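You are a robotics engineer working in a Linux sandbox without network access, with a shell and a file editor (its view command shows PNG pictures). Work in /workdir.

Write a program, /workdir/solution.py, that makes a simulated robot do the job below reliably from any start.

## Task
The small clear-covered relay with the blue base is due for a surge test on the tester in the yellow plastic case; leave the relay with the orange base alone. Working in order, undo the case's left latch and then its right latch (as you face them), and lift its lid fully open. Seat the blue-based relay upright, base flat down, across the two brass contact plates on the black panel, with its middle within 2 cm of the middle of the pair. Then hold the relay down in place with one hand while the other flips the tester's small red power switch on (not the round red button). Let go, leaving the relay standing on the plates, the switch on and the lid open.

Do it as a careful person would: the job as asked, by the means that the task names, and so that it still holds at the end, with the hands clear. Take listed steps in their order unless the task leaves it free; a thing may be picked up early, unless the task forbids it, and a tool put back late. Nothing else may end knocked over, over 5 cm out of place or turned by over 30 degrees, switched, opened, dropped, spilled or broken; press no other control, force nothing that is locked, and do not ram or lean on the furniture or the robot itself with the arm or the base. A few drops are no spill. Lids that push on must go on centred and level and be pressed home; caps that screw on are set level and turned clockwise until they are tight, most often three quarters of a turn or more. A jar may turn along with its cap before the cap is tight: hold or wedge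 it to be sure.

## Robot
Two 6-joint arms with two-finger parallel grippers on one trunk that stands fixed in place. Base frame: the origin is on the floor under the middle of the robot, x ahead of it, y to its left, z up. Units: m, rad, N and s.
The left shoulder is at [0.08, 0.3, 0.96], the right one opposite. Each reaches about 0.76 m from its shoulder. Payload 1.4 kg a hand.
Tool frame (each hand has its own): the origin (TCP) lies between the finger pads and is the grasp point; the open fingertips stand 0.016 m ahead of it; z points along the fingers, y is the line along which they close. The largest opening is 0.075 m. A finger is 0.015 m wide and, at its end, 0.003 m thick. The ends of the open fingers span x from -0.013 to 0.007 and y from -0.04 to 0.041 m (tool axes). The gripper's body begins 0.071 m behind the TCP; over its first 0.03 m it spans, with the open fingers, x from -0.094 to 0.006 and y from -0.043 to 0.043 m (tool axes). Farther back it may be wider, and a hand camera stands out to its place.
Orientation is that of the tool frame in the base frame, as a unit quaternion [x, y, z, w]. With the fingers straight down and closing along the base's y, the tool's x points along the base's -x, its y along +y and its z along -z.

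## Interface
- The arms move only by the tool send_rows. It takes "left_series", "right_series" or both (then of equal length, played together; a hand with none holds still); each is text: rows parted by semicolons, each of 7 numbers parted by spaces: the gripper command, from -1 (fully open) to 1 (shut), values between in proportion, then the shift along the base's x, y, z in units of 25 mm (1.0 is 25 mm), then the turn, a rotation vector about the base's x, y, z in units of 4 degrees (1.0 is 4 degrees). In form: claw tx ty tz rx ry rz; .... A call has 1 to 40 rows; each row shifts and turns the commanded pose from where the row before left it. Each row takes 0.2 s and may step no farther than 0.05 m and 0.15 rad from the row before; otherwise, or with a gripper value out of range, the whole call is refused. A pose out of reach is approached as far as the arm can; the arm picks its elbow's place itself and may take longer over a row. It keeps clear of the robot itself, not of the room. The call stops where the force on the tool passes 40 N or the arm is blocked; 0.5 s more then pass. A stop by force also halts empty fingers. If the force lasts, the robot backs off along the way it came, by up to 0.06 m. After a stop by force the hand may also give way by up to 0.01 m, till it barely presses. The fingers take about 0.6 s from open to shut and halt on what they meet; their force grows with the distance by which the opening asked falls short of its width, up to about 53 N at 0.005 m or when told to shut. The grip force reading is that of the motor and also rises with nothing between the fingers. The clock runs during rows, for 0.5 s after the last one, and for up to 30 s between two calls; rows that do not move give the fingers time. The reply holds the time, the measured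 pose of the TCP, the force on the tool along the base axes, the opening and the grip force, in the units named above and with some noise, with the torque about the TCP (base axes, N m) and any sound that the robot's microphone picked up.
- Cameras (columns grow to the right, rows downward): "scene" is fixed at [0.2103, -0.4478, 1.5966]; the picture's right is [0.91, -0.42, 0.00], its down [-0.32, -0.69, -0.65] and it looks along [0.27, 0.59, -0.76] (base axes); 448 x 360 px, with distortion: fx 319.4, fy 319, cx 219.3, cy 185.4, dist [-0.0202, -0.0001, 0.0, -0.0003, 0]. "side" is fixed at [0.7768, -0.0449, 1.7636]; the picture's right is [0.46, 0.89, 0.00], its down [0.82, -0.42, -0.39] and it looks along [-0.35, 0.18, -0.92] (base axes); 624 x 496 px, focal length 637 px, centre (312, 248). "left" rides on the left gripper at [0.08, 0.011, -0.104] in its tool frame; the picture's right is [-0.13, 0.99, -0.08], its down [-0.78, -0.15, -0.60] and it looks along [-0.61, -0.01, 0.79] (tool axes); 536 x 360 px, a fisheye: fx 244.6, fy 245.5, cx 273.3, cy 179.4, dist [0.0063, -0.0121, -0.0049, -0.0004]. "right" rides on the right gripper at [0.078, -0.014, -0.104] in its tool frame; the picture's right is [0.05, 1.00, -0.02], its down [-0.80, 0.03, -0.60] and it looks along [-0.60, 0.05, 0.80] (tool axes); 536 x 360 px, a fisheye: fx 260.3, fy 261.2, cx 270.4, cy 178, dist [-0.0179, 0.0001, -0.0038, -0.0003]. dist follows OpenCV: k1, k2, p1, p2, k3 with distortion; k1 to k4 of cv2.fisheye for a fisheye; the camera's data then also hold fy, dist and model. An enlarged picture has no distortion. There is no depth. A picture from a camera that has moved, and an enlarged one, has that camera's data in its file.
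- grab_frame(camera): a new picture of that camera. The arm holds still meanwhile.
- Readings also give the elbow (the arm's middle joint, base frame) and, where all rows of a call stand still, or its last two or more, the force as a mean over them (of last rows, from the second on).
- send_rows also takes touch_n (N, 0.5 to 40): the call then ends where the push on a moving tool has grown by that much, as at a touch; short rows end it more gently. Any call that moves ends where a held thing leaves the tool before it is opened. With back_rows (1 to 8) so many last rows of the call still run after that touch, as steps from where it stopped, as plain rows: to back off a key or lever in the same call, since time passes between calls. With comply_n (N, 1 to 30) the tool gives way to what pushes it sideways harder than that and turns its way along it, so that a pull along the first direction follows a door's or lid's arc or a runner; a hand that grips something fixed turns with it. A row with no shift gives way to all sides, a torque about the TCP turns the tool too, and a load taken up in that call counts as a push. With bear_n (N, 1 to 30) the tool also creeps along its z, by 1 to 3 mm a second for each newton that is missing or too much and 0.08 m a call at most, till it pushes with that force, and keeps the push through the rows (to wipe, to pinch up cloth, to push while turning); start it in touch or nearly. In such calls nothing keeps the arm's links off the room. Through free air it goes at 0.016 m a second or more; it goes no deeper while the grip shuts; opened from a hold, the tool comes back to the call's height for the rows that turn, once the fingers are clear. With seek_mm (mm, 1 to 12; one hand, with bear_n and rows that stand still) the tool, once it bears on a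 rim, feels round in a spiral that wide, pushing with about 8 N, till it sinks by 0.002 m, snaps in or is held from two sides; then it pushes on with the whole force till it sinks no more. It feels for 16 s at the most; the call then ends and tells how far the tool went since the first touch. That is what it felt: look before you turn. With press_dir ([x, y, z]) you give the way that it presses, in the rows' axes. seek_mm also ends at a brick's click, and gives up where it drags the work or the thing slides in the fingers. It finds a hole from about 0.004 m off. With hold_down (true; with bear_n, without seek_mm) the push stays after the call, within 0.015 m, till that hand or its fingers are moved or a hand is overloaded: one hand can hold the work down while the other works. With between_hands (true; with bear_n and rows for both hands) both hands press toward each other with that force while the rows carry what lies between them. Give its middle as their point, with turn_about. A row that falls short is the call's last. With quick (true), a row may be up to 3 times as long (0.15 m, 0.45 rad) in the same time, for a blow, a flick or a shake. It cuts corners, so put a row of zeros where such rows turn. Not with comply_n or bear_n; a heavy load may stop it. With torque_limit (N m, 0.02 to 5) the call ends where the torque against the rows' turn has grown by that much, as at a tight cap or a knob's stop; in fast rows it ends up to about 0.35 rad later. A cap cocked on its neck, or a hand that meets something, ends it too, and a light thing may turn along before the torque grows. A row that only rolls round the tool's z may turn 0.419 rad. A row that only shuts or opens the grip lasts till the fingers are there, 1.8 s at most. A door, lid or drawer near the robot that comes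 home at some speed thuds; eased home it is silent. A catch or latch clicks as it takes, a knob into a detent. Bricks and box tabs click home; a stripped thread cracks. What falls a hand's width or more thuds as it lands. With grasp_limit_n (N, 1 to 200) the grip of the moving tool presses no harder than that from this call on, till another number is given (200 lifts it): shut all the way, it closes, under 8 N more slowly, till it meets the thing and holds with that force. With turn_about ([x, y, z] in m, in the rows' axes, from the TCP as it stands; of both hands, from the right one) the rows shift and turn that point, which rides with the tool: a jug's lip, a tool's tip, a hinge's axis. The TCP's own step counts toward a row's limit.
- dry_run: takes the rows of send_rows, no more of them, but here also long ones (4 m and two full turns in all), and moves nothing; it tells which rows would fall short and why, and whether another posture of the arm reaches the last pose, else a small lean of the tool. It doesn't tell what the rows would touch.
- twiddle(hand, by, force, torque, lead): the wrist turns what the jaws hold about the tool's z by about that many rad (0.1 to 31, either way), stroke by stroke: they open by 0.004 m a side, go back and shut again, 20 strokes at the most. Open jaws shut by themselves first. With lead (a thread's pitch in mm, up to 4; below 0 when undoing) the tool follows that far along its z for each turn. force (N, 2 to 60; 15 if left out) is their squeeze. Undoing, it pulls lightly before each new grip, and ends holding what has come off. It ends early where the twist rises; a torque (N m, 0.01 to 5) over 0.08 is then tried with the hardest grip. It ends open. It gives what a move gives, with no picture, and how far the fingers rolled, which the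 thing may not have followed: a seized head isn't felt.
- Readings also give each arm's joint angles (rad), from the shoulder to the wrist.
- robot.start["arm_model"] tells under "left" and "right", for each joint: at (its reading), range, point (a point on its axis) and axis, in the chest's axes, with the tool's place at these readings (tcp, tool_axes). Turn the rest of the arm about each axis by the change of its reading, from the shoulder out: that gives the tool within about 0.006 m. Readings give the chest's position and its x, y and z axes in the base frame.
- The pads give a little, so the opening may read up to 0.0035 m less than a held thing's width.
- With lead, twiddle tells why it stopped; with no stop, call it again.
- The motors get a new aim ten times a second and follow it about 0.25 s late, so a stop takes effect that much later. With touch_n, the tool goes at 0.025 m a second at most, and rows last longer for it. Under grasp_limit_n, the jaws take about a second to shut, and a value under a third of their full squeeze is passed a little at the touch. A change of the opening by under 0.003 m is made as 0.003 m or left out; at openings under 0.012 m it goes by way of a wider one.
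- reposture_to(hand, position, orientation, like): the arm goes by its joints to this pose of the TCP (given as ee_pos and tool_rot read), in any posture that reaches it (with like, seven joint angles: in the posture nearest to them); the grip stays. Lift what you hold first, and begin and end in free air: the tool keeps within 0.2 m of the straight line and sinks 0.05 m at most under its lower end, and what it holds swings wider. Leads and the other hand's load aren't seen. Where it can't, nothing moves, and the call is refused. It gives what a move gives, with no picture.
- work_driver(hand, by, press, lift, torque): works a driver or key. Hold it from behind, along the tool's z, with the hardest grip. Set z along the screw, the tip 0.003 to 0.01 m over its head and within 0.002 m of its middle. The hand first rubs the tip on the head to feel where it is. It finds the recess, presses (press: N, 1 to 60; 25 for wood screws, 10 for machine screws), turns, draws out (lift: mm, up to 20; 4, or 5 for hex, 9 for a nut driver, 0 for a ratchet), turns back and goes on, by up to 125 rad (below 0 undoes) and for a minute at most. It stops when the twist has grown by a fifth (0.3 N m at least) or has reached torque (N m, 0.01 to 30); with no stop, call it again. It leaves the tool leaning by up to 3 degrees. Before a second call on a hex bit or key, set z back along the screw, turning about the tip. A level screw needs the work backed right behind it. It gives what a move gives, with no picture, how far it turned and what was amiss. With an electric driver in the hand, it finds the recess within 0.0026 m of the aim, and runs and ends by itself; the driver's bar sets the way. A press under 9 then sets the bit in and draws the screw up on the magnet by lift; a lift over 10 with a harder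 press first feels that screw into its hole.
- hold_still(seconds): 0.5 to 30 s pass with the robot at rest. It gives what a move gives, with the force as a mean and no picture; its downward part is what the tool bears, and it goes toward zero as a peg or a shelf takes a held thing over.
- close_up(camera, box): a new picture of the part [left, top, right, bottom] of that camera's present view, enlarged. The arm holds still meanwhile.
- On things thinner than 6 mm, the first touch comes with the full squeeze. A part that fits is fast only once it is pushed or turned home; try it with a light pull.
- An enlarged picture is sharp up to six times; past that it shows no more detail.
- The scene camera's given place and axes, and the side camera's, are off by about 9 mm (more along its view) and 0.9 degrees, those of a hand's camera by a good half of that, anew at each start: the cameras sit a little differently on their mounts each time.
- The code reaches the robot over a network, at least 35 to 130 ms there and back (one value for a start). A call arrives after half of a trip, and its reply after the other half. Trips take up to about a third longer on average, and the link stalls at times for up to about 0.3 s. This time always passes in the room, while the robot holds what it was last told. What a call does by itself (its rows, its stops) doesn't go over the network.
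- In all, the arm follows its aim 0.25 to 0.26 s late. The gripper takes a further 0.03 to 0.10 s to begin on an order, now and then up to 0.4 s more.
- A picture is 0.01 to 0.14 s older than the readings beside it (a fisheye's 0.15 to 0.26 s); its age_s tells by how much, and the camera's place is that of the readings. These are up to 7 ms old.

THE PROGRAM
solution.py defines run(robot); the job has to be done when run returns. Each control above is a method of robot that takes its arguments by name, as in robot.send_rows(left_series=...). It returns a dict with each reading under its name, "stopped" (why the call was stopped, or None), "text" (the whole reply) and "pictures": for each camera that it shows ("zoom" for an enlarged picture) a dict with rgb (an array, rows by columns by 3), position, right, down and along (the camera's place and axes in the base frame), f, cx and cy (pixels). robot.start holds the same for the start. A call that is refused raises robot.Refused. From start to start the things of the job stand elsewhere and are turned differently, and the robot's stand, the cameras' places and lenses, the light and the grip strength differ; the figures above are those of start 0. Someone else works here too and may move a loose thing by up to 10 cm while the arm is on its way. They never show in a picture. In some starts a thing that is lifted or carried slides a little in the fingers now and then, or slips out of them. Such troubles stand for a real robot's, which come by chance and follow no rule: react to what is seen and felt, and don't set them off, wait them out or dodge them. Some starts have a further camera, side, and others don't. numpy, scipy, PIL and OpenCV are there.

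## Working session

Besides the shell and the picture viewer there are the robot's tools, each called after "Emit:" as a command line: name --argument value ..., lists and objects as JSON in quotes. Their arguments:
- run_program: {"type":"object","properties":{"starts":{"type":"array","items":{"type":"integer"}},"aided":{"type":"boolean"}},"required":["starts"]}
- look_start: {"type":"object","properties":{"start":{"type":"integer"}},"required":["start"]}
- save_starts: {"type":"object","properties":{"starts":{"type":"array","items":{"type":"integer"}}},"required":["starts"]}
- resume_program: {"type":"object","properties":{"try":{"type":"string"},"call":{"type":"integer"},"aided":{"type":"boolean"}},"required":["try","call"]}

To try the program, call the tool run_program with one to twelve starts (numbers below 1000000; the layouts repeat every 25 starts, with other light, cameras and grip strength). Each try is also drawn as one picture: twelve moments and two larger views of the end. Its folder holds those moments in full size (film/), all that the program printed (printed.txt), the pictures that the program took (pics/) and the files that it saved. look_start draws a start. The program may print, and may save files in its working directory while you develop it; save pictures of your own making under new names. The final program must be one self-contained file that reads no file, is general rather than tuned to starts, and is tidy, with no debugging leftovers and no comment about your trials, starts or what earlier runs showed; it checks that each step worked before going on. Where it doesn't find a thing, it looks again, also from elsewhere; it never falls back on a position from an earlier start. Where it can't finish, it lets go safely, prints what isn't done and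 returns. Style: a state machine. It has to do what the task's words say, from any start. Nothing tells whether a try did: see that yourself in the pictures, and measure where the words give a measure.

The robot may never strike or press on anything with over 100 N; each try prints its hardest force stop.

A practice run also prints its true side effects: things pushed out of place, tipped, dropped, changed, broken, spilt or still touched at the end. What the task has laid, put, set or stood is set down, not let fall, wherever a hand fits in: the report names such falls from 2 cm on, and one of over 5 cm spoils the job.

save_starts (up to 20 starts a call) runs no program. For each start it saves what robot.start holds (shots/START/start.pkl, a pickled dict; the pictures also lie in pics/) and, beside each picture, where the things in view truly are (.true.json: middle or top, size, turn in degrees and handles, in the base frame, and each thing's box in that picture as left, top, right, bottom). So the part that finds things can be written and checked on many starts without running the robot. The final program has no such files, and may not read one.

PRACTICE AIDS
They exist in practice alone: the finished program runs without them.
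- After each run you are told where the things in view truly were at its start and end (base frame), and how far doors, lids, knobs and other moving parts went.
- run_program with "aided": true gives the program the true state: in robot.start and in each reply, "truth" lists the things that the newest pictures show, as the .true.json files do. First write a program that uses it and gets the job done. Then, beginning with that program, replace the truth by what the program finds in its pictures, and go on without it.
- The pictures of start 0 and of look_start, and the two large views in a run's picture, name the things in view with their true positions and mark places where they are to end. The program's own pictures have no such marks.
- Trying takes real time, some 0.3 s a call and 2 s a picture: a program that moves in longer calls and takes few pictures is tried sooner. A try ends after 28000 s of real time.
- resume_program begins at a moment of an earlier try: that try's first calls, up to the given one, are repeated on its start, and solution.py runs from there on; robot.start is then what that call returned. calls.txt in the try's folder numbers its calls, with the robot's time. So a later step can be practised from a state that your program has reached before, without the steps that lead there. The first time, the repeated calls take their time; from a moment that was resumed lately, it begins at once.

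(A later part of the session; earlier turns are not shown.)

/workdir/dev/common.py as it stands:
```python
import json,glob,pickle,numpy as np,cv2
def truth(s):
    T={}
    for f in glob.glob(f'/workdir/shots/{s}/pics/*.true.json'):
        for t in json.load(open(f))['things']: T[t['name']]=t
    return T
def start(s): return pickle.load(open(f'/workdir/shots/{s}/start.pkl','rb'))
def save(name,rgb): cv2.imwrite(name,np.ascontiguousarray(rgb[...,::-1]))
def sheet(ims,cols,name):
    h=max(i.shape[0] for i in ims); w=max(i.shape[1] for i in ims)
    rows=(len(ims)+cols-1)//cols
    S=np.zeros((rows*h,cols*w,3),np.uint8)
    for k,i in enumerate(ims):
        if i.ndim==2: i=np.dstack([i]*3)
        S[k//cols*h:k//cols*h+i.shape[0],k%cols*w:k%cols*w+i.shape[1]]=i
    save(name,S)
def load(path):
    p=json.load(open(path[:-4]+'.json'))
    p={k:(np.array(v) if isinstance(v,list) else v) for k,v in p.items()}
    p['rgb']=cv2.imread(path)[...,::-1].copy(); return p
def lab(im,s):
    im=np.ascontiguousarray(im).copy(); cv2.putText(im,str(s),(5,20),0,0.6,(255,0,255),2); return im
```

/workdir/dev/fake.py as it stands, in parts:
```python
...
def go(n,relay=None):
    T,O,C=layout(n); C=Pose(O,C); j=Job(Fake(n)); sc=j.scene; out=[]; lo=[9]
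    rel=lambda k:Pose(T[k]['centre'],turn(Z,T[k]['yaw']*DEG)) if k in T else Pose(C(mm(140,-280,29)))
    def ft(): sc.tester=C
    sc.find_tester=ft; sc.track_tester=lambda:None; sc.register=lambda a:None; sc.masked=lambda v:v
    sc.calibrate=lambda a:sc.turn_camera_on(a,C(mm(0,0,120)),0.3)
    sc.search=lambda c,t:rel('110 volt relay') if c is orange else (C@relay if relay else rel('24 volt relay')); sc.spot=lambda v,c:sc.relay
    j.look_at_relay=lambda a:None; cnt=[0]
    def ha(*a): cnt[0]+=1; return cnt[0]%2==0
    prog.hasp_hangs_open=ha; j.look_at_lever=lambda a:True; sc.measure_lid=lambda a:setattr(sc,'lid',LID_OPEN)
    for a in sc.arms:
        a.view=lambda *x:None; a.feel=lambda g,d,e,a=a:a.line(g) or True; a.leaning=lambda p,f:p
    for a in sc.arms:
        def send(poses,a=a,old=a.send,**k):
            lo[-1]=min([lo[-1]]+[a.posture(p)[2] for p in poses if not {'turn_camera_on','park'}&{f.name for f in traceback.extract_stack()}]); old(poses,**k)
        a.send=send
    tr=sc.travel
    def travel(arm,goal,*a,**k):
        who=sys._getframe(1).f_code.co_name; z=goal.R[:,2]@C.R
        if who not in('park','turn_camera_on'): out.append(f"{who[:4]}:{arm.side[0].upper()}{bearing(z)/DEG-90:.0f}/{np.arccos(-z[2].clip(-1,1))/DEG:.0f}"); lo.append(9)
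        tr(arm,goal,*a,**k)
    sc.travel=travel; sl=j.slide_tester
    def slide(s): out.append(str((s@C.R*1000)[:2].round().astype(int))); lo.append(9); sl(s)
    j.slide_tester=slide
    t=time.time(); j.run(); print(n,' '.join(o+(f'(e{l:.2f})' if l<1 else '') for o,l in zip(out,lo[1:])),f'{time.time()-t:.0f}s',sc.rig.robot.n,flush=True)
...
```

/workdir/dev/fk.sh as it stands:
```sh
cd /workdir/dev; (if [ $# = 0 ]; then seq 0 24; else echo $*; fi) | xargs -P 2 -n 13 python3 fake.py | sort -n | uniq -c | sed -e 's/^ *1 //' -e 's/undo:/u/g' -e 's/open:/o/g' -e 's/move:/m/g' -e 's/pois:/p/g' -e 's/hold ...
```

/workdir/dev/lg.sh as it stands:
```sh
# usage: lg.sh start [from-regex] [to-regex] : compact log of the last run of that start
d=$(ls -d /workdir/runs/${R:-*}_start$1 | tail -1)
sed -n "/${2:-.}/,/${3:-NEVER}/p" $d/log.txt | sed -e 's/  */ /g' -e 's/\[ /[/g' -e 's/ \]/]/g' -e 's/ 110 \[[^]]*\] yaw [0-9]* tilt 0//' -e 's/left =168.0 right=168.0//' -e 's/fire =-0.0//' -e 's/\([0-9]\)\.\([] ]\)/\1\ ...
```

```bash
cd /workdir/dev; sed -i 's/sc.register=lambda a:None/sc.register=lambda a,**k:None/' fake.py; sed -n 15,45p fake.py; for s in 132 146; do R=033 sh lg.sh $s 'SEAT_RELAY -> SWITCH' 'CHECK ->' | grep  "slide_tester \|MOVED\|==\|relay \[" | cut -c1-170; done
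```

```text
        st=[f.name for f in traceback.extract_stack()]; gap=(1-v[0])/2*.075
        if gap<1e-4 and 'grip' in st: s.held=0.0144 if 'open_lid' in st else 0.016 if 'slide_tester' in st else 0.033
        if gap>1e-4: s.held=0
        s.r.update({h+'_ee_pos':p,h+'_tool_rot':R.as_quat(),h+'_opening':max(gap,s.held),'stopped':None}); return s.r
def go(n,relay=None):
    T,O,C=layout(n); C=Pose(O,C); j=Job(Fake(n)); sc=j.scene; out=[]; lo=[9]
    rel=lambda k:Pose(T[k]['centre'],turn(Z,T[k]['yaw']*DEG)) if k in T else Pose(C(mm(140,-280,29)))
    def ft(): sc.tester=C
    sc.find_tester=ft; sc.track_tester=lambda:None; sc.register=lambda a,**k:None; sc.masked=lambda v:v
    sc.calibrate=lambda a:sc.turn_camera_on(a,C(mm(0,0,120)),0.3)
    sc.search=lambda c,t:rel('110 volt relay') if c is orange else (C@relay if relay else rel('24 volt relay')); sc.spot=lambda v,c:sc.relay
    j.look_at_relay=lambda a:None; cnt=[0]
    def ha(*a): cnt[0]+=1; return cnt[0]%2==0
    prog.hasp_hangs_open=ha; j.look_at_lever=lambda a:True; sc.measure_lid=lambda a:setattr(sc,'lid',LID_OPEN)
    for a in sc.arms:
        a.view=lambda *x:None; a.feel=lambda g,d,e,a=a:a.line(g) or True; a.leaning=lambda p,f:p
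    for a in sc.arms:
        def send(poses,a=a,old=a.send,**k):
            lo[-1]=min([lo[-1]]+[a.posture(p)[2] for p in poses if not {'turn_camera_on','park'}&{f.name for f in traceback.extract_stack()}]); old(poses,**k)
        a.send=send
    tr=sc.travel
    def travel(arm,goal,*a,**k):
        who=sys._getframe(1).f_code.co_name; z=goal.R[:,2]@C.R
        if who not in('park','turn_camera_on'): out.append(f"{who[:4]}:{arm.side[0].upper()}{bearing(z)/DEG-90:.0f}/{np.arccos(-z[2].clip(-1,1))/DEG:.0f}"); lo.append(9)
        tr(arm,goal,*a,**k)
    sc.travel=travel; sl=j.slide_tester
    def slide(s): out.append(str((s@C.R*1000)[:2].round().astype(int))); lo.append(9); sl(s)
    j.slide_tester=slide
    t=time.time(); j.run(); print(n,' '.join(o+(f'(e{l:.2f})' if l<1 else '') for o,l in zip(out,lo[1:])),f'{time.time()-t:.0f}s',sc.rig.robot.n,flush=True)
if __name__=='__main__':
    for n in map(int,sys.argv[1:]) if sys.argv[1:] else range(25): go(n)
[86] == SEAT_RELAY -> SWITCH_ON cpu 75 t 194 TRUE case [581.6 -453.8 757] -112.5  lid=105.0 24 [72.6 5.6 112] yaw 72 tilt 0 power=-18.0 
[88] == SWITCH_ON -> BRING_NEAR cpu 75 t 203 TRUE case [581.6 -453.8 757] -112.5  lid=105.0 24 [72.6 5.6 112] yaw 72 tilt 0 power=-18.0 
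[96] r bring_near/slide_tester 40 tip [-6.3 -150.4 49.7] h-1 t26 y-1 F [4 5.6 0.7] gap 15.7 
[97] r bring_near/slide_tester 8 tip [-9 -154.2 49.7] h-1 t26 y-1 F [2.4 7.9 0.2] gap 15.7 
[98] r bring_near/slide_tester 12 tip [-17 -169.7 49.7] h-1 t26 y-2 F [1.9 9.7 1.2] gap 15.7 
[99] r bring_near/slide_tester 12 tip [-24.7 -185.4 49.6] h-1 t26 y-2 F [2.5 10.7 1.5] gap 15.7 
[100] MOVED relay [69.2 8.7 112] tilt 0
[100] r bring_near/slide_tester 12 tip [-31.3 -201.5 49.7] h-1 t26 y-2 F [4.9 7.1 2.9] gap 15.7 
[101] r bring_near/slide_tester 12 tip [-38.2 -218.4 49.9] h-1 t25 y-3 F [1.8 10.9 1.4] gap 15.7 
[102] r bring_near/slide_tester 12 tip [-44.6 -235.4 50.3] h-1 t25 y-3 F [0.9 11.1 0.2] gap 15.7 
[103] r bring_near/slide_tester 10 tip [-50 -250.4 50] h-1 t25 y-3 F [2.5 10.3 0.7] gap 15.7 
[106] == BRING_NEAR -> SWITCH_ON cpu 79 t 249 TRUE case [499.8 -376.8 757] -116.4  lid=105.0 24 [68.6 10.8 112] yaw 75 tilt 0 power=-18.0 
[114] relay [68.2 11.4 113] h-97 t180 y165 TRUE case [499.8 -376.8 757] -116.4  lid=105.0 24 [68.6 10.8 112] yaw 75 tilt 0 power=-18.0 
[187] == SWITCH_ON -> PUT_BACK cpu 97 t 342 TRUE case [502.6 -378.1 757] -117.4  lid=105.0 24 [68.5 11.1 112] yaw 75 tilt 0 power=18.0 
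[197] r put_back/slide_tester 24 tip [4 -133 50.9] h-0 t29 y-0 F [-0.1 -14.2 8.7] gap 15.7 
[198] r put_back/slide_tester 10 tip [8.1 -123.2 51.1] h-0 t29 y0 F [-0.5 -11.5 6.4] gap 15.7 
[199] r put_back/slide_tester 11 tip [13.2 -111.6 51] h-0 t29 y0 F [-0.8 -10.9 3.9] gap 15.7 
[200] r put_back/slide_tester 12 tip [18.7 -98.6 50.9] h-1 t29 y1 F [-0.6 -12.4 5.3] gap 15.7 
[201] r put_back/slide_tester 12 tip [23.9 -85 51.1] h-1 t29 y1 F [-0.3 -11.3 2.5] gap 15.7 
[202] MOVED relay [65.2 8.7 112] tilt 0
[202] r put_back/slide_tester 13 tip [29.5 -68.6 51] h-1 t30 y1 F [-2 -11.5 1.7] gap 15.7 
[203] r put_back/slide_tester 14 tip [35.4 -52.3 51.1] h-1 t30 y1 F [-1.6 -11.1 1.7] gap 15.7 
[204] r put_back/slide_tester 14 tip [41.9 -35.8 50.8] h-0 t30 y1 F [0.2 -13.8 4] gap 15.7 
[207] == PUT_BACK -> PUT_BACK cpu 101 t 391 TRUE case [579.9 -452.7 757] -114.2  lid=105.0 24 [65.1 9.6 112] yaw 75 tilt 0 power=18.0 
[209] == PUT_BACK -> CHECK cpu 102 t 394 TRUE case [579.9 -452.7 757] -114.2  lid=105.0 24 [65.1 9.6 112] yaw 75 tilt 0 power=18.0 
[214] == CHECK -> DONE cpu 107 t 405 TRUE case [579.9 -452.7 757] -114.2  lid=105.0 24 [65.1 9.6 112] yaw 75 tilt 0 power=18.0 
[94] == SEAT_RELAY -> SWITCH_ON cpu 76 t 204 TRUE case [552.1 -497.4 748] -107.3  lid=105.0 24 [74.2 -4.3 113] yaw 80 tilt 0 power=-18.0 
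[96] == SWITCH_ON -> BRING_NEAR cpu 76 t 213 TRUE case [552.1 -497.4 748] -107.3  lid=105.0 24 [74.2 -4.3 113] yaw 80 tilt 0 power=-18.0 
[103] r bring_near/slide_tester 40 tip [-4 -145.7 48] h-1 t26 y-2 F [1.4 9.7 0.1] gap 15.8 
[104] r bring_near/slide_tester 13 tip [-6.6 -149.9 47.8] h-1 t26 y-2 F [3.2 9.2 -0.7] gap 15.8 
[105] r bring_near/slide_tester 12 tip [-13.1 -161.5 47.9] h-1 t25 y-3 F [3.2 8.1 1.2] gap 15.8 
[106] r bring_near/slide_tester 12 tip [-18.3 -172.7 48] h-1 t25 y-3 F [2.7 10.6 0.3] gap 15.8 
[107] MOVED relay [71.9 -1.4 113] tilt 0
[107] r bring_near/slide_tester 12 tip [-25 -187.4 48.3] h-1 t25 y-3 F [3.8 6.7 1.8] gap 15.8 
[108] r bring_near/slide_tester 12 tip [-31.7 -202.9 48.6] h-1 t25 y-4 F [3.2 9 3.1] gap 15.8 
[109] r bring_near/slide_tester 12 tip [-37.7 -218.1 48.7] h-1 t25 y-4 F [3.3 9.9 2.5] gap 15.8 
[110] r bring_near/slide_tester 12 tip [-44.1 -233.9 48.6] h-0 t25 y-4 F [3.2 9.9 3.7] gap 15.8 
[111] r bring_near/slide_tester 11 tip [-50.2 -249.1 49] h-0 t25 y-4 F [3.8 10.1 2.3] gap 15.8 
[112] MOVED relay [69 3.7 113] tilt 0
[112] r bring_near/slide_tester 11 tip [-56.9 -263.8 49.6] h-1 t25 y-4 F [6.2 9.5 5.9] gap 15.8 
[113] r bring_near/slide_tester 10 tip [-63.1 -278.1 50] h-2 t25 y-4 F [3.8 9.4 4.6] gap 15.8 
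[114] r bring_near/slide_tester 8 tip [-67.6 -289.6 50.3] h-1 t25 y-4 F [4.7 9.7 3.9] gap 15.8 
[117] == BRING_NEAR -> SWITCH_ON cpu 80 t 270 TRUE case [433.2 -392.8 748] -111.9  lid=105.0 24 [68.4 4.7 113] yaw 85 tilt 0 power=-18.0 
[125] relay [67.4 4 113] h22 t180 y175 TRUE case [433.2 -392.8 748] -111.9  lid=105.0 24 [68.4 4.7 113] yaw 85 tilt 0 power=-18.0 
[200] == SWITCH_ON -> PUT_BACK cpu 98 t 364 TRUE case [440.6 -394.4 748] -113.8  lid=105.0 24 [69.1 5.8 113] yaw 85 tilt 0 power=18.0 
[211] r put_back/slide_tester 28 tip [7.9 -129.7 48.4] h-10 t21 y-3 F [-2.2 -9.4 5.4] gap 15.8 
[212] r put_back/slide_tester 14 tip [16.1 -114.6 47.5] h-11 t21 y-2 F [-2.8 -9.7 5.1] gap 15.8 
[213] r put_back/slide_tester 14 tip [23.3 -99 47] h-11 t21 y-2 F [-4.1 -8.1 4.1] gap 15.8 
[214] r put_back/slide_tester 14 tip [29.6 -85.7 46.4] h-11 t21 y-2 F [-3.4 -11.5 4.1] gap 15.8 
[215] MOVED relay [65 4.2 113] tilt 0
[215] r put_back/slide_tester 13 tip [36 -72.1 46.2] h-11 t21 y-1 F [-2.1 -12.2 4.8] gap 15.8 
[216] r put_back/slide_tester 13 tip [42 -56.8 46] h-11 t21 y-1 F [-2.5 -11.4 2.7] gap 15.8 
[217] r put_back/slide_tester 13 tip [48.3 -41.4 45.6] h-11 t21 y-1 F [-3.8 -11.5 2.2] gap 15.8 
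[218] r put_back/slide_tester 13 tip [54.5 -25.2 45.2] h-11 t21 y-1 F [-3 -10.8 1.7] gap 15.8 
[219] r put_back/slide_tester 13 tip [62.9 -7.3 44.7] h-10 t21 y-1 F [-3 -10.8 1.6] gap 15.8 
[222] == PUT_BACK -> PUT_BACK cpu 102 t 419 TRUE case [542.3 -506 748] -110.8  lid=105.0 24 [63.4 2.3 113] yaw 85 tilt 0 power=18.0 
[224] == PUT_BACK -> CHECK cpu 103 t 423 TRUE case [542.3 -506 748] -110.8  lid=105.0 24 [63.4 2.3 113] yaw 85 tilt 0 power=18.0 
[229] == CHECK -> DONE cpu 110 t 435 TRUE case [542.3 -506 748] -110.8  lid=105.0 24 [63.4 2.3 113] yaw 85 tilt 0 power=18.0 
```

```bash
cd /workdir/dev; sed -i 's/j.look_at_relay=lambda a:None/j.look_at_relay=lambda a,**k:None/' fake.py; OMP_NUM_THREADS=1 sh fk.sh | cut -c1-200
```

```text
0 uL-10/25 uR0/40 oL0/60(e0.87) [0 -50] sL0/40 mR-0/50 mR-30/50 mL-30/50 mL-40/50 pL0/50 hR13/65 [0 50] sL0/40 3s 115
1 uR0/25 uR0/40 oL-15/60 [0 -70] sR0/40 mR20/50 mR-17/50 pL-5/50 hR3/55 [0 70] sR0/40 3s 107
2 uR0/30 uR0/40 oL-5/60 [-10 -70] sR0/40 mR27/50 mR-8/50 pL0/50 hR8/55 [10 70] sR0/40 3s 107
3 uR0/25 uR0/25 oR0/55 mR-260/40 mR-10/40 [-20 -110] sR0/30 pL-20/50 hR6/20 [20 110] sR0/30 2s 111
4 uR0/25 uR0/25 oR0/55 mR-76/45 mR-8/45 [-40 -80] sR0/35 pL-20/50 hR9/20 [40 80] sR0/35 2s 109
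5 uL-10/25 uR0/40(e0.98) oL0/60(e0.97) [-20 -60] sR0/40 mR-23/55 mR-1/55(e0.67) pL0/50 hR-0/60(e0.93) [19 57] sR0/40 3s 105
6 uL-10/25 uL-20/40(e0.93) oL0/60 mL-53/45 mL-94/45 [-60 -190] sL0/40 pR-25/50 hL-87/25 [60 190] sL0/25 2s 119
7 uR0/25 uR0/25 oR0/55 mR-33/40 mR23/40 [-50 -120] sR0/25 pL-20/50 hR5/20 [50 120] sR0/25 3s 113
8 uR0/45 uR0/30 oL0/60 mL-35/50 mL-65/50(e0.99) pL0/50 hR-4/60 2s 83
9 uR0/25 uR0/25 oL-15/60 mR-18/50 mR-7/50(e0.95) pL0/50 hR7/55 3s 83
10 uR0/25 mR9/35 mR-100/35 uR0/30 oL-10/60 [-20 -40] sR0/40 mR-10/50 mR-10/50(e1.00) pL0/50 hR3/55 [18 36] sR0/40 4s 113
11 uR0/25 uR0/25 oR0/55 mR-9/35 mR10/35 [-40 -80] sR0/25 pL-25/50 hR-6/20 [40 80] sR-10/25 3s 109
12 uR0/35 uR0/40 oL0/60 mL-47/50 mL-63/50(e0.92) pL0/50 hR-1/65(e0.76) 2s 83
13 uR0/30 uR0/30 oL-10/60 [0 -50] sR0/40 mR-26/50 mR-7/50 pL0/50 hR-5/50 [0 50] sR0/40 3s 105
14 uR0/25 uR0/25 oR0/55 mR-81/50 mR-2/50 [-30 -90] sR0/40 pL-10/50 hR17/20 [30 90] sR0/40 2s 109
15 uL-20/25 uR0/25 oL0/60(e0.94) mR-242/50 mR11/50(e0.99) pL0/50 hR15/50 3s 83
16 uL-10/25 uR0/25 oL0/60(e0.95) [10 -30] sR0/40 mR-18/50 mR15/50 pL0/50 hR10/55 [-10  30] sR0/40 3s 103
17 uR0/25 uR0/25 [0 -30] sR0/40 oR0/55 mR-20/45 mR-17/45 pL-15/45 hR-8/45 [0 30] sR0/40 3s 103
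18 uR-0/40 uR-0/40(e0.77) oL-10/60 [-50 -70] sR-0/40 mR53/55 mR-7/55(e0.95) pL0/50 hR4/60 [50 70] sR-0/40 3s 109
19 uR0/45(e0.94) uR0/45 oL-5/60(e0.93) [-30 -80] sR0/40 mL-113/50 mL-50/50 pL0/50 hR-0/60 [28 75] sR0/40 2s 107
20 uR0/25 uR0/25 oR0/55 mR85/30 mR21/30 [-20 -80] sR0/25 pL-20/50 hR4/25 [19 78] sR0/25 2s 107
21 uR0/25 uR0/25 oR0/55 mR-65/40 mR-53/40 [-70 -150] sR-5/25 pL-25/50 hR-7/20 [68 145] sR-10/25 2s 115
22 uL-10/25 uR0/25 oL0/60 mL-30/45 mL-51/45 pL0/50 hR10/55 3s 83
23 uR0/35 uR0/45 oL0/60 mL-121/50 mL-66/50(e0.97) pL0/50 hR7/75(e0.47) 3s 83
24 uR0/45 uR0/30(e0.90) oL0/60 [-10 -30] sR0/25 mL-33/50 mL-65/50 pL0/50 hR5/60 [10 30] sR0/40 3s 103
```

Emit:
run_program --starts '[132,146,114,157,171,138]' --aided true

```text
start 132: the program ran to its end; ended at 361 s after 173 calls; force stops 0; side effects: none; picture: runs/034_start132/film.png
truly, at the start (base frame, m): surge counter tester left latch middle [0.504, -0.315, 0.863], turned to 0.0 degrees (shut 0.0, open 168.0); surge counter tester right latch middle [0.429, -0.498, 0.863], turned to 0.0 degrees (shut 0.0, open 168.0); surge counter tester lid middle [0.58, -0.453, 0.888], turned to -0.0 degrees (shut 0.0, open 105.0); 24 volt relay middle [0.299, -0.57, 0.785], turned -56.0 degrees; 110 volt relay middle [0.345, -0.628, 0.785], turned -176.0 degrees; deep black case left latch middle [0.263, -0.774, 0.978], turned to 0.0 degrees (shut 0.0, open 168.0); flat black case right latch middle [0.643, 0.424, 0.881], turned to 0.0 degrees (shut 0.0, open 168.0); deep black case left handle middle [0.451, -0.723, 0.861], turned to -0.0 degrees (shut 0.0, open 90.0); flat black case handle middle [0.662, 0.608, 0.797], turned to -0.0 degrees (shut 0.0, open 90.0); surge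 counter tester middle [0.56, -0.445, 0.806], turned -113.0 degrees
truly, at the end (base frame, m): surge counter tester left latch middle [0.498, -0.309, 0.787], turned to 168.0 degrees (shut 0.0, open 168.0); surge counter tester right latch middle [0.419, -0.491, 0.787], turned to 168.0 degrees (shut 0.0, open 168.0); surge counter tester lid middle [0.735, -0.52, 0.958], turned to 105.0 degrees (shut 0.0, open 105.0); 24 volt relay middle [0.555, -0.515, 0.869], turned -39.0 degrees; counter tester contact pad top [0.547, -0.52, 0.84], turned -113.0 degrees; surge counter tester power switch middle [0.588, -0.347, 0.852], turned to 18.0 degrees (shut -18.0, open 18.0); surge counter tester fire button middle [0.551, -0.397, 0.844], slid to -0.0 (shut 0.0, open 0.004); 110 volt relay middle [0.345, -0.628, 0.785], turned -176.0 degrees; surge counter tester middle [0.556, -0.442, 0.806], turned -113.0 degrees; deep black case left latch middle [0.263, -0.774, 0.978], turned to 0.0 degrees (shut 0.0, open 168.0); deep black case left handle middle [0.451, -0.723, 0.861], turned to -0.0 degrees (shut 0.0, open 90.0)
truly, parts that move: surge counter tester left latch turns from 0 (shut) to 168 (open) degrees: 0 at the start, 0 to 168 on the way, 168 at the end; surge counter tester right latch turns from 0 (shut) to 168 (open) degrees: 0 at the start, 0 to 168 on the way, 168 at the end; surge counter tester lid turns from 0 (shut) to 105 (open) degrees: -0 at the start, -0 to 105 on the way, 105 at the end; deep black case left latch turns from 0 (shut) to 168 (open) degrees: 0 at the start, 0 to 0 on the way, 0 at the end; flat black case right latch turns from 0 (shut) to 168 (open) degrees: 0 at the start, 0 to 0 on the way, 0 at the end; deep black case left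 handle turns from 0 (shut) to 90 (open) degrees: -0 at the start, -0 to -0 on the way, -0 at the end; flat black case handle turns from 0 (shut) to 90 (open) degrees: -0 at the start, -0 to -0 on the way, -0 at the end; deep black case lid turns from 0 (shut) to 100 (open) degrees: -0 at the start, -0 to -0 on the way, -0 at the end
calls 174 cpu 100

start 146: the program ran to its end; ended at 388 s after 184 calls; force stops 0; side effects: none; picture: runs/034_start146/film.png
truly, at the start (base frame, m): surge counter tester left latch middle [0.462, -0.365, 0.854], turned to 0.0 degrees (shut 0.0, open 168.0); surge counter tester right latch middle [0.403, -0.554, 0.854], turned to 0.0 degrees (shut 0.0, open 168.0); surge counter tester lid middle [0.55, -0.496, 0.88], turned to -0.0 degrees (shut 0.0, open 105.0); 24 volt relay middle [0.306, -0.549, 0.777], turned 8.0 degrees; 110 volt relay middle [0.282, -0.61, 0.777], turned 175.0 degrees; deep black case left latch middle [0.179, -0.742, 0.969], turned to 0.0 degrees (shut 0.0, open 168.0); flat black case right latch middle [0.671, 0.261, 0.872], turned to 0.0 degrees (shut 0.0, open 168.0); deep black case left handle middle [0.373, -0.72, 0.852], turned to -0.0 degrees (shut 0.0, open 90.0); flat black case handle middle [0.717, 0.44, 0.789], turned to -0.0 degrees (shut 0.0, open 90.0); surge counter tester middle [0.529, -0.49, 0.798], turned -107.0 degrees; deep black case middle [0.287, -0.945, 0.855], turned -111.0 degrees; deep black case lid middle [0.287, -0.945, 1.016], turned to -0.0 degrees (shut 0.0, open 100.0)
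truly, at the end (base frame, m): surge counter tester left latch middle [0.459, -0.372, 0.778], turned to 168.0 degrees (shut 0.0, open 168.0); surge counter tester right latch middle [0.392, -0.558, 0.778], turned to 168.0 degrees (shut 0.0, open 168.0); surge counter tester lid middle [0.709, -0.568, 0.949], turned to 105.0 degrees (shut 0.0, open 105.0); 24 volt relay middle [0.529, -0.572, 0.861], turned 64.0 degrees; counter tester contact pad top [0.521, -0.58, 0.832], turned -110.0 degrees; surge counter tester power switch middle [0.551, -0.404, 0.843], turned to 18.0 degrees (shut -18.0, open 18.0); surge counter tester fire button middle [0.518, -0.456, 0.835], slid to -0.0 (shut 0.0, open 0.004); 110 volt relay middle [0.282, -0.61, 0.777], turned 175.0 degrees; deep black case left latch middle [0.179, -0.742, 0.969], turned to 0.0 degrees (shut 0.0, open 168.0); surge counter tester middle [0.526, -0.502, 0.798], turned -110.0 degrees; deep black case left handle middle [0.373, -0.72, 0.852], turned to -0.0 degrees (shut 0.0, open 90.0)
truly, parts that move: surge counter tester left latch turns from 0 (shut) to 168 (open) degrees: 0 at the start, 0 to 168 on the way, 168 at the end; surge counter tester right latch turns from 0 (shut) to 168 (open) degrees: 0 at the start, 0 to 168 on the way, 168 at the end; surge counter tester lid turns from 0 (shut) to 105 (open) degrees: -0 at the start, -0 to 105 on the way, 105 at the end; deep black case left latch turns from 0 (shut) to 168 (open) degrees: 0 at the start, 0 to 0 on the way, 0 at the end; flat black case right latch turns from 0 (shut) to 168 (open) degrees: 0 at the start, 0 to 0 on the way, 0 at the end; deep black case left handle turns from 0 (shut) to 90 (open) degrees: -0 at the start, -0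 to -0 on the way, -0 at the end; flat black case handle turns from 0 (shut) to 90 (open) degrees: -0 at the start, -0 to -0 on the way, -0 at the end; deep black case lid turns from 0 (shut) to 100 (open) degrees: -0 at the start, -0 to -0 on the way, -0 at the end
calls 185 cpu 99

start 114: the program ran to its end; ended at 357 s after 180 calls; force stops 0; side effects: none; picture: runs/034_start114/film.png
truly, at the start (base frame, m): surge counter tester left latch middle [0.554, -0.242, 0.847], turned to 0.0 degrees (shut 0.0, open 168.0); surge counter tester right latch middle [0.462, -0.417, 0.847], turned to 0.0 degrees (shut 0.0, open 168.0); surge counter tester lid middle [0.617, -0.387, 0.873], turned to -0.0 degrees (shut 0.0, open 105.0); 24 volt relay middle [0.368, -0.467, 0.77], turned 161.0 degrees; flat black case right latch middle [0.561, 0.386, 0.865], turned to 0.0 degrees (shut 0.0, open 168.0); surge counter tester middle [0.598, -0.377, 0.791], turned -118.0 degrees; 110 volt relay middle [0.384, -0.541, 0.77], turned -174.0 degrees; flat black case handle middle [0.571, 0.57, 0.782], turned to -0.0 degrees (shut 0.0, open 90.0); deep black case left handle middle [0.496, -0.631, 0.845], turned to -0.0 degrees (shut 0.0, open 90.0); flat black case lid middle [0.748, 0.562, 0.898], turned to -0.0 degrees (shut 0.0, open 100.0)
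truly, at the end (base frame, m): surge counter tester left latch middle [0.546, -0.241, 0.771], turned to 168.0 degrees (shut 0.0, open 168.0); surge counter tester right latch middle [0.456, -0.417, 0.771], turned to 168.0 degrees (shut 0.0, open 168.0); surge counter tester lid middle [0.769, -0.466, 0.943], turned to 105.0 degrees (shut 0.0, open 105.0); 24 volt relay middle [0.584, -0.453, 0.854], turned -118.0 degrees; counter tester contact pad top [0.581, -0.454, 0.825], turned -117.0 degrees; surge counter tester power switch middle [0.633, -0.284, 0.836], turned to 18.0 degrees (shut -18.0, open 18.0); surge counter tester fire button middle [0.594, -0.331, 0.828], slid to -0.0 (shut 0.0, open 0.004); deep black case left latch middle [0.31, -0.69, 0.962], turned to 0.0 degrees (shut 0.0, open 168.0); flat black case right latch middle [0.561, 0.386, 0.865], turned to 0.0 degrees (shut 0.0, open 168.0); 110 volt relay middle [0.384, -0.541, 0.77], turned -174.0 degrees; deep black case left handle middle [0.496, -0.631, 0.845], turned to -0.0 degrees (shut 0.0, open 90.0); surge counter tester middle [0.596, -0.377, 0.791], turned -117.0 degrees
truly, parts that move: surge counter tester left latch turns from 0 (shut) to 168 (open) degrees: 0 at the start, 0 to 168 on the way, 168 at the end; surge counter tester right latch turns from 0 (shut) to 168 (open) degrees: 0 at the start, 0 to 168 on the way, 168 at the end; surge counter tester lid turns from 0 (shut) to 105 (open) degrees: -0 at the start, -0 to 105 on the way, 105 at the end; flat black case right latch turns from 0 (shut) to 168 (open) degrees: 0 at the start, 0 to 0 on the way, 0 at the end; flat black case handle turns from 0 (shut) to 90 (open) degrees: -0 at the start, -0 to -0 on the way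, -0 at the end; deep black case left handle turns from 0 (shut) to 90 (open) degrees: -0 at the start, -0 to -0 on the way, -0 at the end; flat black case lid turns from 0 (shut) to 100 (open) degrees: -0 at the start, -0 to -0 on the way, -0 at the end; deep black case left latch turns from 0 (shut) to 168 (open) degrees: 0 at the start, 0 to 0 on the way, 0 at the end
calls 181 cpu 95

start 157: the program ran to its end; ended at 400 s after 188 calls; force stops 0; side effects: none; picture: runs/034_start157/film.png
truly, at the start (base frame, m): surge counter tester left latch middle [0.504, -0.315, 0.863], turned to 0.0 degrees (shut 0.0, open 168.0); surge counter tester right latch middle [0.429, -0.498, 0.863], turned to 0.0 degrees (shut 0.0, open 168.0); surge counter tester lid middle [0.58, -0.453, 0.888], turned to -0.0 degrees (shut 0.0, open 105.0); 24 volt relay middle [0.299, -0.57, 0.785], turned -56.0 degrees; 110 volt relay middle [0.345, -0.628, 0.785], turned -176.0 degrees; deep black case left latch middle [0.263, -0.774, 0.978], turned to 0.0 degrees (shut 0.0, open 168.0); flat black case right latch middle [0.643, 0.424, 0.881], turned to 0.0 degrees (shut 0.0, open 168.0); deep black case left handle middle [0.451, -0.723, 0.861], turned to -0.0 degrees (shut 0.0, open 90.0); flat black case handle middle [0.662, 0.608, 0.797], turned to -0.0 degrees (shut 0.0, open 90.0); surge counter tester middle [0.56, -0.445, 0.806], turned -113.0 degrees
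truly, at the end (base frame, m): surge counter tester left latch middle [0.496, -0.308, 0.787], turned to 168.0 degrees (shut 0.0, open 168.0); surge counter tester right latch middle [0.419, -0.49, 0.787], turned to 168.0 degrees (shut 0.0, open 168.0); surge counter tester lid middle [0.735, -0.516, 0.958], turned to 105.0 degrees (shut 0.0, open 105.0); 24 volt relay middle [0.561, -0.516, 0.869], turned -27.0 degrees; counter tester contact pad top [0.547, -0.518, 0.84], turned -113.0 degrees; surge counter tester power switch middle [0.586, -0.345, 0.852], turned to 18.0 degrees (shut -18.0, open 18.0); surge counter tester fire button middle [0.55, -0.395, 0.844], slid to -0.0 (shut 0.0, open 0.004); 110 volt relay middle [0.345, -0.628, 0.785], turned -176.0 degrees; surge counter tester middle [0.556, -0.44, 0.806], turned -113.0 degrees; deep black case left latch middle [0.263, -0.774, 0.978], turned to 0.0 degrees (shut 0.0, open 168.0); deep black case left handle middle [0.451, -0.723, 0.861], turned to -0.0 degrees (shut 0.0, open 90.0)
truly, parts that move: surge counter tester left latch turns from 0 (shut) to 168 (open) degrees: 0 at the start, 0 to 168 on the way, 168 at the end; surge counter tester right latch turns from 0 (shut) to 168 (open) degrees: 0 at the start, 0 to 168 on the way, 168 at the end; surge counter tester lid turns from 0 (shut) to 105 (open) degrees: -0 at the start, -0 to 105 on the way, 105 at the end; deep black case left latch turns from 0 (shut) to 168 (open) degrees: 0 at the start, 0 to 0 on the way, 0 at the end; flat black case right latch turns from 0 (shut) to 168 (open) degrees: 0 at the start, 0 to 0 on the way, 0 at the end; deep black case left handle turns from 0 (shut) to 90 (open) degrees: -0 at the start, -0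 to -0 on the way, -0 at the end; flat black case handle turns from 0 (shut) to 90 (open) degrees: -0 at the start, -0 to -0 on the way, -0 at the end; deep black case lid turns from 0 (shut) to 100 (open) degrees: -0 at the start, -0 to -0 on the way, -0 at the end
calls 189 cpu 104

start 171: the program ran to its end; ended at 697 s after 391 calls; force stops 0; side effects: none; picture: runs/034_start171/film.png
truly, at the start (base frame, m): surge counter tester left latch middle [0.462, -0.365, 0.854], turned to 0.0 degrees (shut 0.0, open 168.0); surge counter tester right latch middle [0.403, -0.554, 0.854], turned to 0.0 degrees (shut 0.0, open 168.0); surge counter tester lid middle [0.55, -0.496, 0.88], turned to -0.0 degrees (shut 0.0, open 105.0); 24 volt relay middle [0.306, -0.549, 0.777], turned 8.0 degrees; 110 volt relay middle [0.282, -0.61, 0.777], turned 175.0 degrees; deep black case left latch middle [0.179, -0.742, 0.969], turned to 0.0 degrees (shut 0.0, open 168.0); flat black case right latch middle [0.671, 0.261, 0.872], turned to 0.0 degrees (shut 0.0, open 168.0); deep black case left handle middle [0.373, -0.72, 0.852], turned to -0.0 degrees (shut 0.0, open 90.0); flat black case handle middle [0.717, 0.44, 0.789], turned to -0.0 degrees (shut 0.0, open 90.0); surge counter tester middle [0.529, -0.49, 0.798], turned -107.0 degrees; deep black case middle [0.287, -0.945, 0.855], turned -111.0 degrees; deep black case lid middle [0.287, -0.945, 1.016], turned to -0.0 degrees (shut 0.0, open 100.0)
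truly, at the end (base frame, m): surge counter tester left latch middle [0.471, -0.377, 0.778], turned to 168.0 degrees (shut 0.0, open 168.0); surge counter tester right latch middle [0.383, -0.554, 0.778], turned to 168.0 degrees (shut 0.0, open 168.0); surge counter tester lid middle [0.697, -0.599, 0.949], turned to 105.0 degrees (shut 0.0, open 105.0); 24 volt relay middle [0.522, -0.587, 0.861], turned 57.0 degrees; counter tester contact pad top [0.508, -0.59, 0.832], turned -116.0 degrees; surge counter tester power switch middle [0.558, -0.419, 0.843], turned to 18.0 degrees (shut -18.0, open 18.0); surge counter tester fire button middle [0.519, -0.467, 0.835], slid to -0.0 (shut 0.0, open 0.004); 110 volt relay middle [0.282, -0.61, 0.777], turned 175.0 degrees; deep black case left latch middle [0.179, -0.742, 0.969], turned to 0.0 degrees (shut 0.0, open 168.0); deep black case left handle middle [0.373, -0.72, 0.852], turned to -0.0 degrees (shut 0.0, open 90.0); surge counter tester middle [0.522, -0.513, 0.798], turned -116.0 degrees
truly, parts that move: surge counter tester left latch turns from 0 (shut) to 168 (open) degrees: 0 at the start, 0 to 168 on the way, 168 at the end; surge counter tester right latch turns from 0 (shut) to 168 (open) degrees: 0 at the start, 0 to 168 on the way, 168 at the end; surge counter tester lid turns from 0 (shut) to 105 (open) degrees: -0 at the start, -0 to 105 on the way, 105 at the end; deep black case left latch turns from 0 (shut) to 168 (open) degrees: 0 at the start, 0 to 0 on the way, 0 at the end; flat black case right latch turns from 0 (shut) to 168 (open) degrees: 0 at the start, 0 to 0 on the way, 0 at the end; deep black case left handle turns from 0 (shut) to 90 (open) degrees: -0 at the start, -0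 to -0 on the way, -0 at the end; flat black case handle turns from 0 (shut) to 90 (open) degrees: -0 at the start, -0 to -0 on the way, -0 at the end; deep black case lid turns from 0 (shut) to 100 (open) degrees: -0 at the start, -0 to -0 on the way, -0 at the end
Setback in switching on while the relay is held down: the lever doesn't go over.
Not done: putting the tester back in its place; checking the result.
calls 392 cpu 141

start 138: the program ran to its end; ended at 334 s after 172 calls; force stops 0; side effects: none; picture: runs/034_start138/film.png
truly, at the start (base frame, m): surge counter tester left latch middle [0.5, 0.057, 0.846], turned to 0.0 degrees (shut 0.0, open 168.0); surge counter tester right latch middle [0.589, -0.12, 0.846], turned to 0.0 degrees (shut 0.0, open 168.0); surge counter tester lid middle [0.654, 0.024, 0.872], turned to -0.0 degrees (shut 0.0, open 105.0); 24 volt relay middle [0.481, -0.281, 0.769], turned -179.0 degrees; 110 volt relay middle [0.576, -0.286, 0.769], turned -135.0 degrees; deep black case left latch middle [0.61, -0.45, 0.961], turned to 0.0 degrees (shut 0.0, open 168.0); deep black case left handle middle [0.719, -0.288, 0.844], turned to -0.0 degrees (shut 0.0, open 90.0); surge counter tester middle [0.635, 0.014, 0.79], turned -63.0 degrees
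truly, at the end (base frame, m): surge counter tester left latch middle [0.491, 0.055, 0.771], turned to 168.0 degrees (shut 0.0, open 168.0); surge counter tester right latch middle [0.575, -0.124, 0.771], turned to 168.0 degrees (shut 0.0, open 168.0); surge counter tester lid middle [0.806, 0.093, 0.942], turned to 105.0 degrees (shut 0.0, open 105.0); 24 volt relay middle [0.681, -0.043, 0.853], turned -161.0 degrees; counter tester contact pad top [0.681, -0.048, 0.824], turned -65.0 degrees; surge counter tester power switch middle [0.578, 0.097, 0.836], turned to 18.0 degrees (shut -18.0, open 18.0); surge counter tester fire button middle [0.592, 0.037, 0.828], slid to -0.0 (shut 0.0, open 0.004); deep black case left latch middle [0.61, -0.45, 0.961], turned to 0.0 degrees (shut 0.0, open 168.0); 110 volt relay middle [0.576, -0.286, 0.769], turned -135.0 degrees
truly, parts that move: surge counter tester left latch turns from 0 (shut) to 168 (open) degrees: 0 at the start, 0 to 168 on the way, 168 at the end; surge counter tester right latch turns from 0 (shut) to 168 (open) degrees: 0 at the start, 0 to 168 on the way, 168 at the end; surge counter tester lid turns from 0 (shut) to 105 (open) degrees: -0 at the start, -0 to 105 on the way, 105 at the end; deep black case left latch turns from 0 (shut) to 168 (open) degrees: 0 at the start, 0 to 0 on the way, 0 at the end; deep black case left handle turns from 0 (shut) to 90 (open) degrees: -0 at the start, -0 to -0 on the way, -0 at the end; surge counter tester power switch turns from -18 (shut) to 18 (open) degrees: -18 at the start, -18 to 18 on the way, 18 at the end; surge counter tester fire button slides from 0 (shut) to 4 (open) mm: -0 at the start, -0 to -0 on the way, -0 at the end
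calls 173 cpu 92
```

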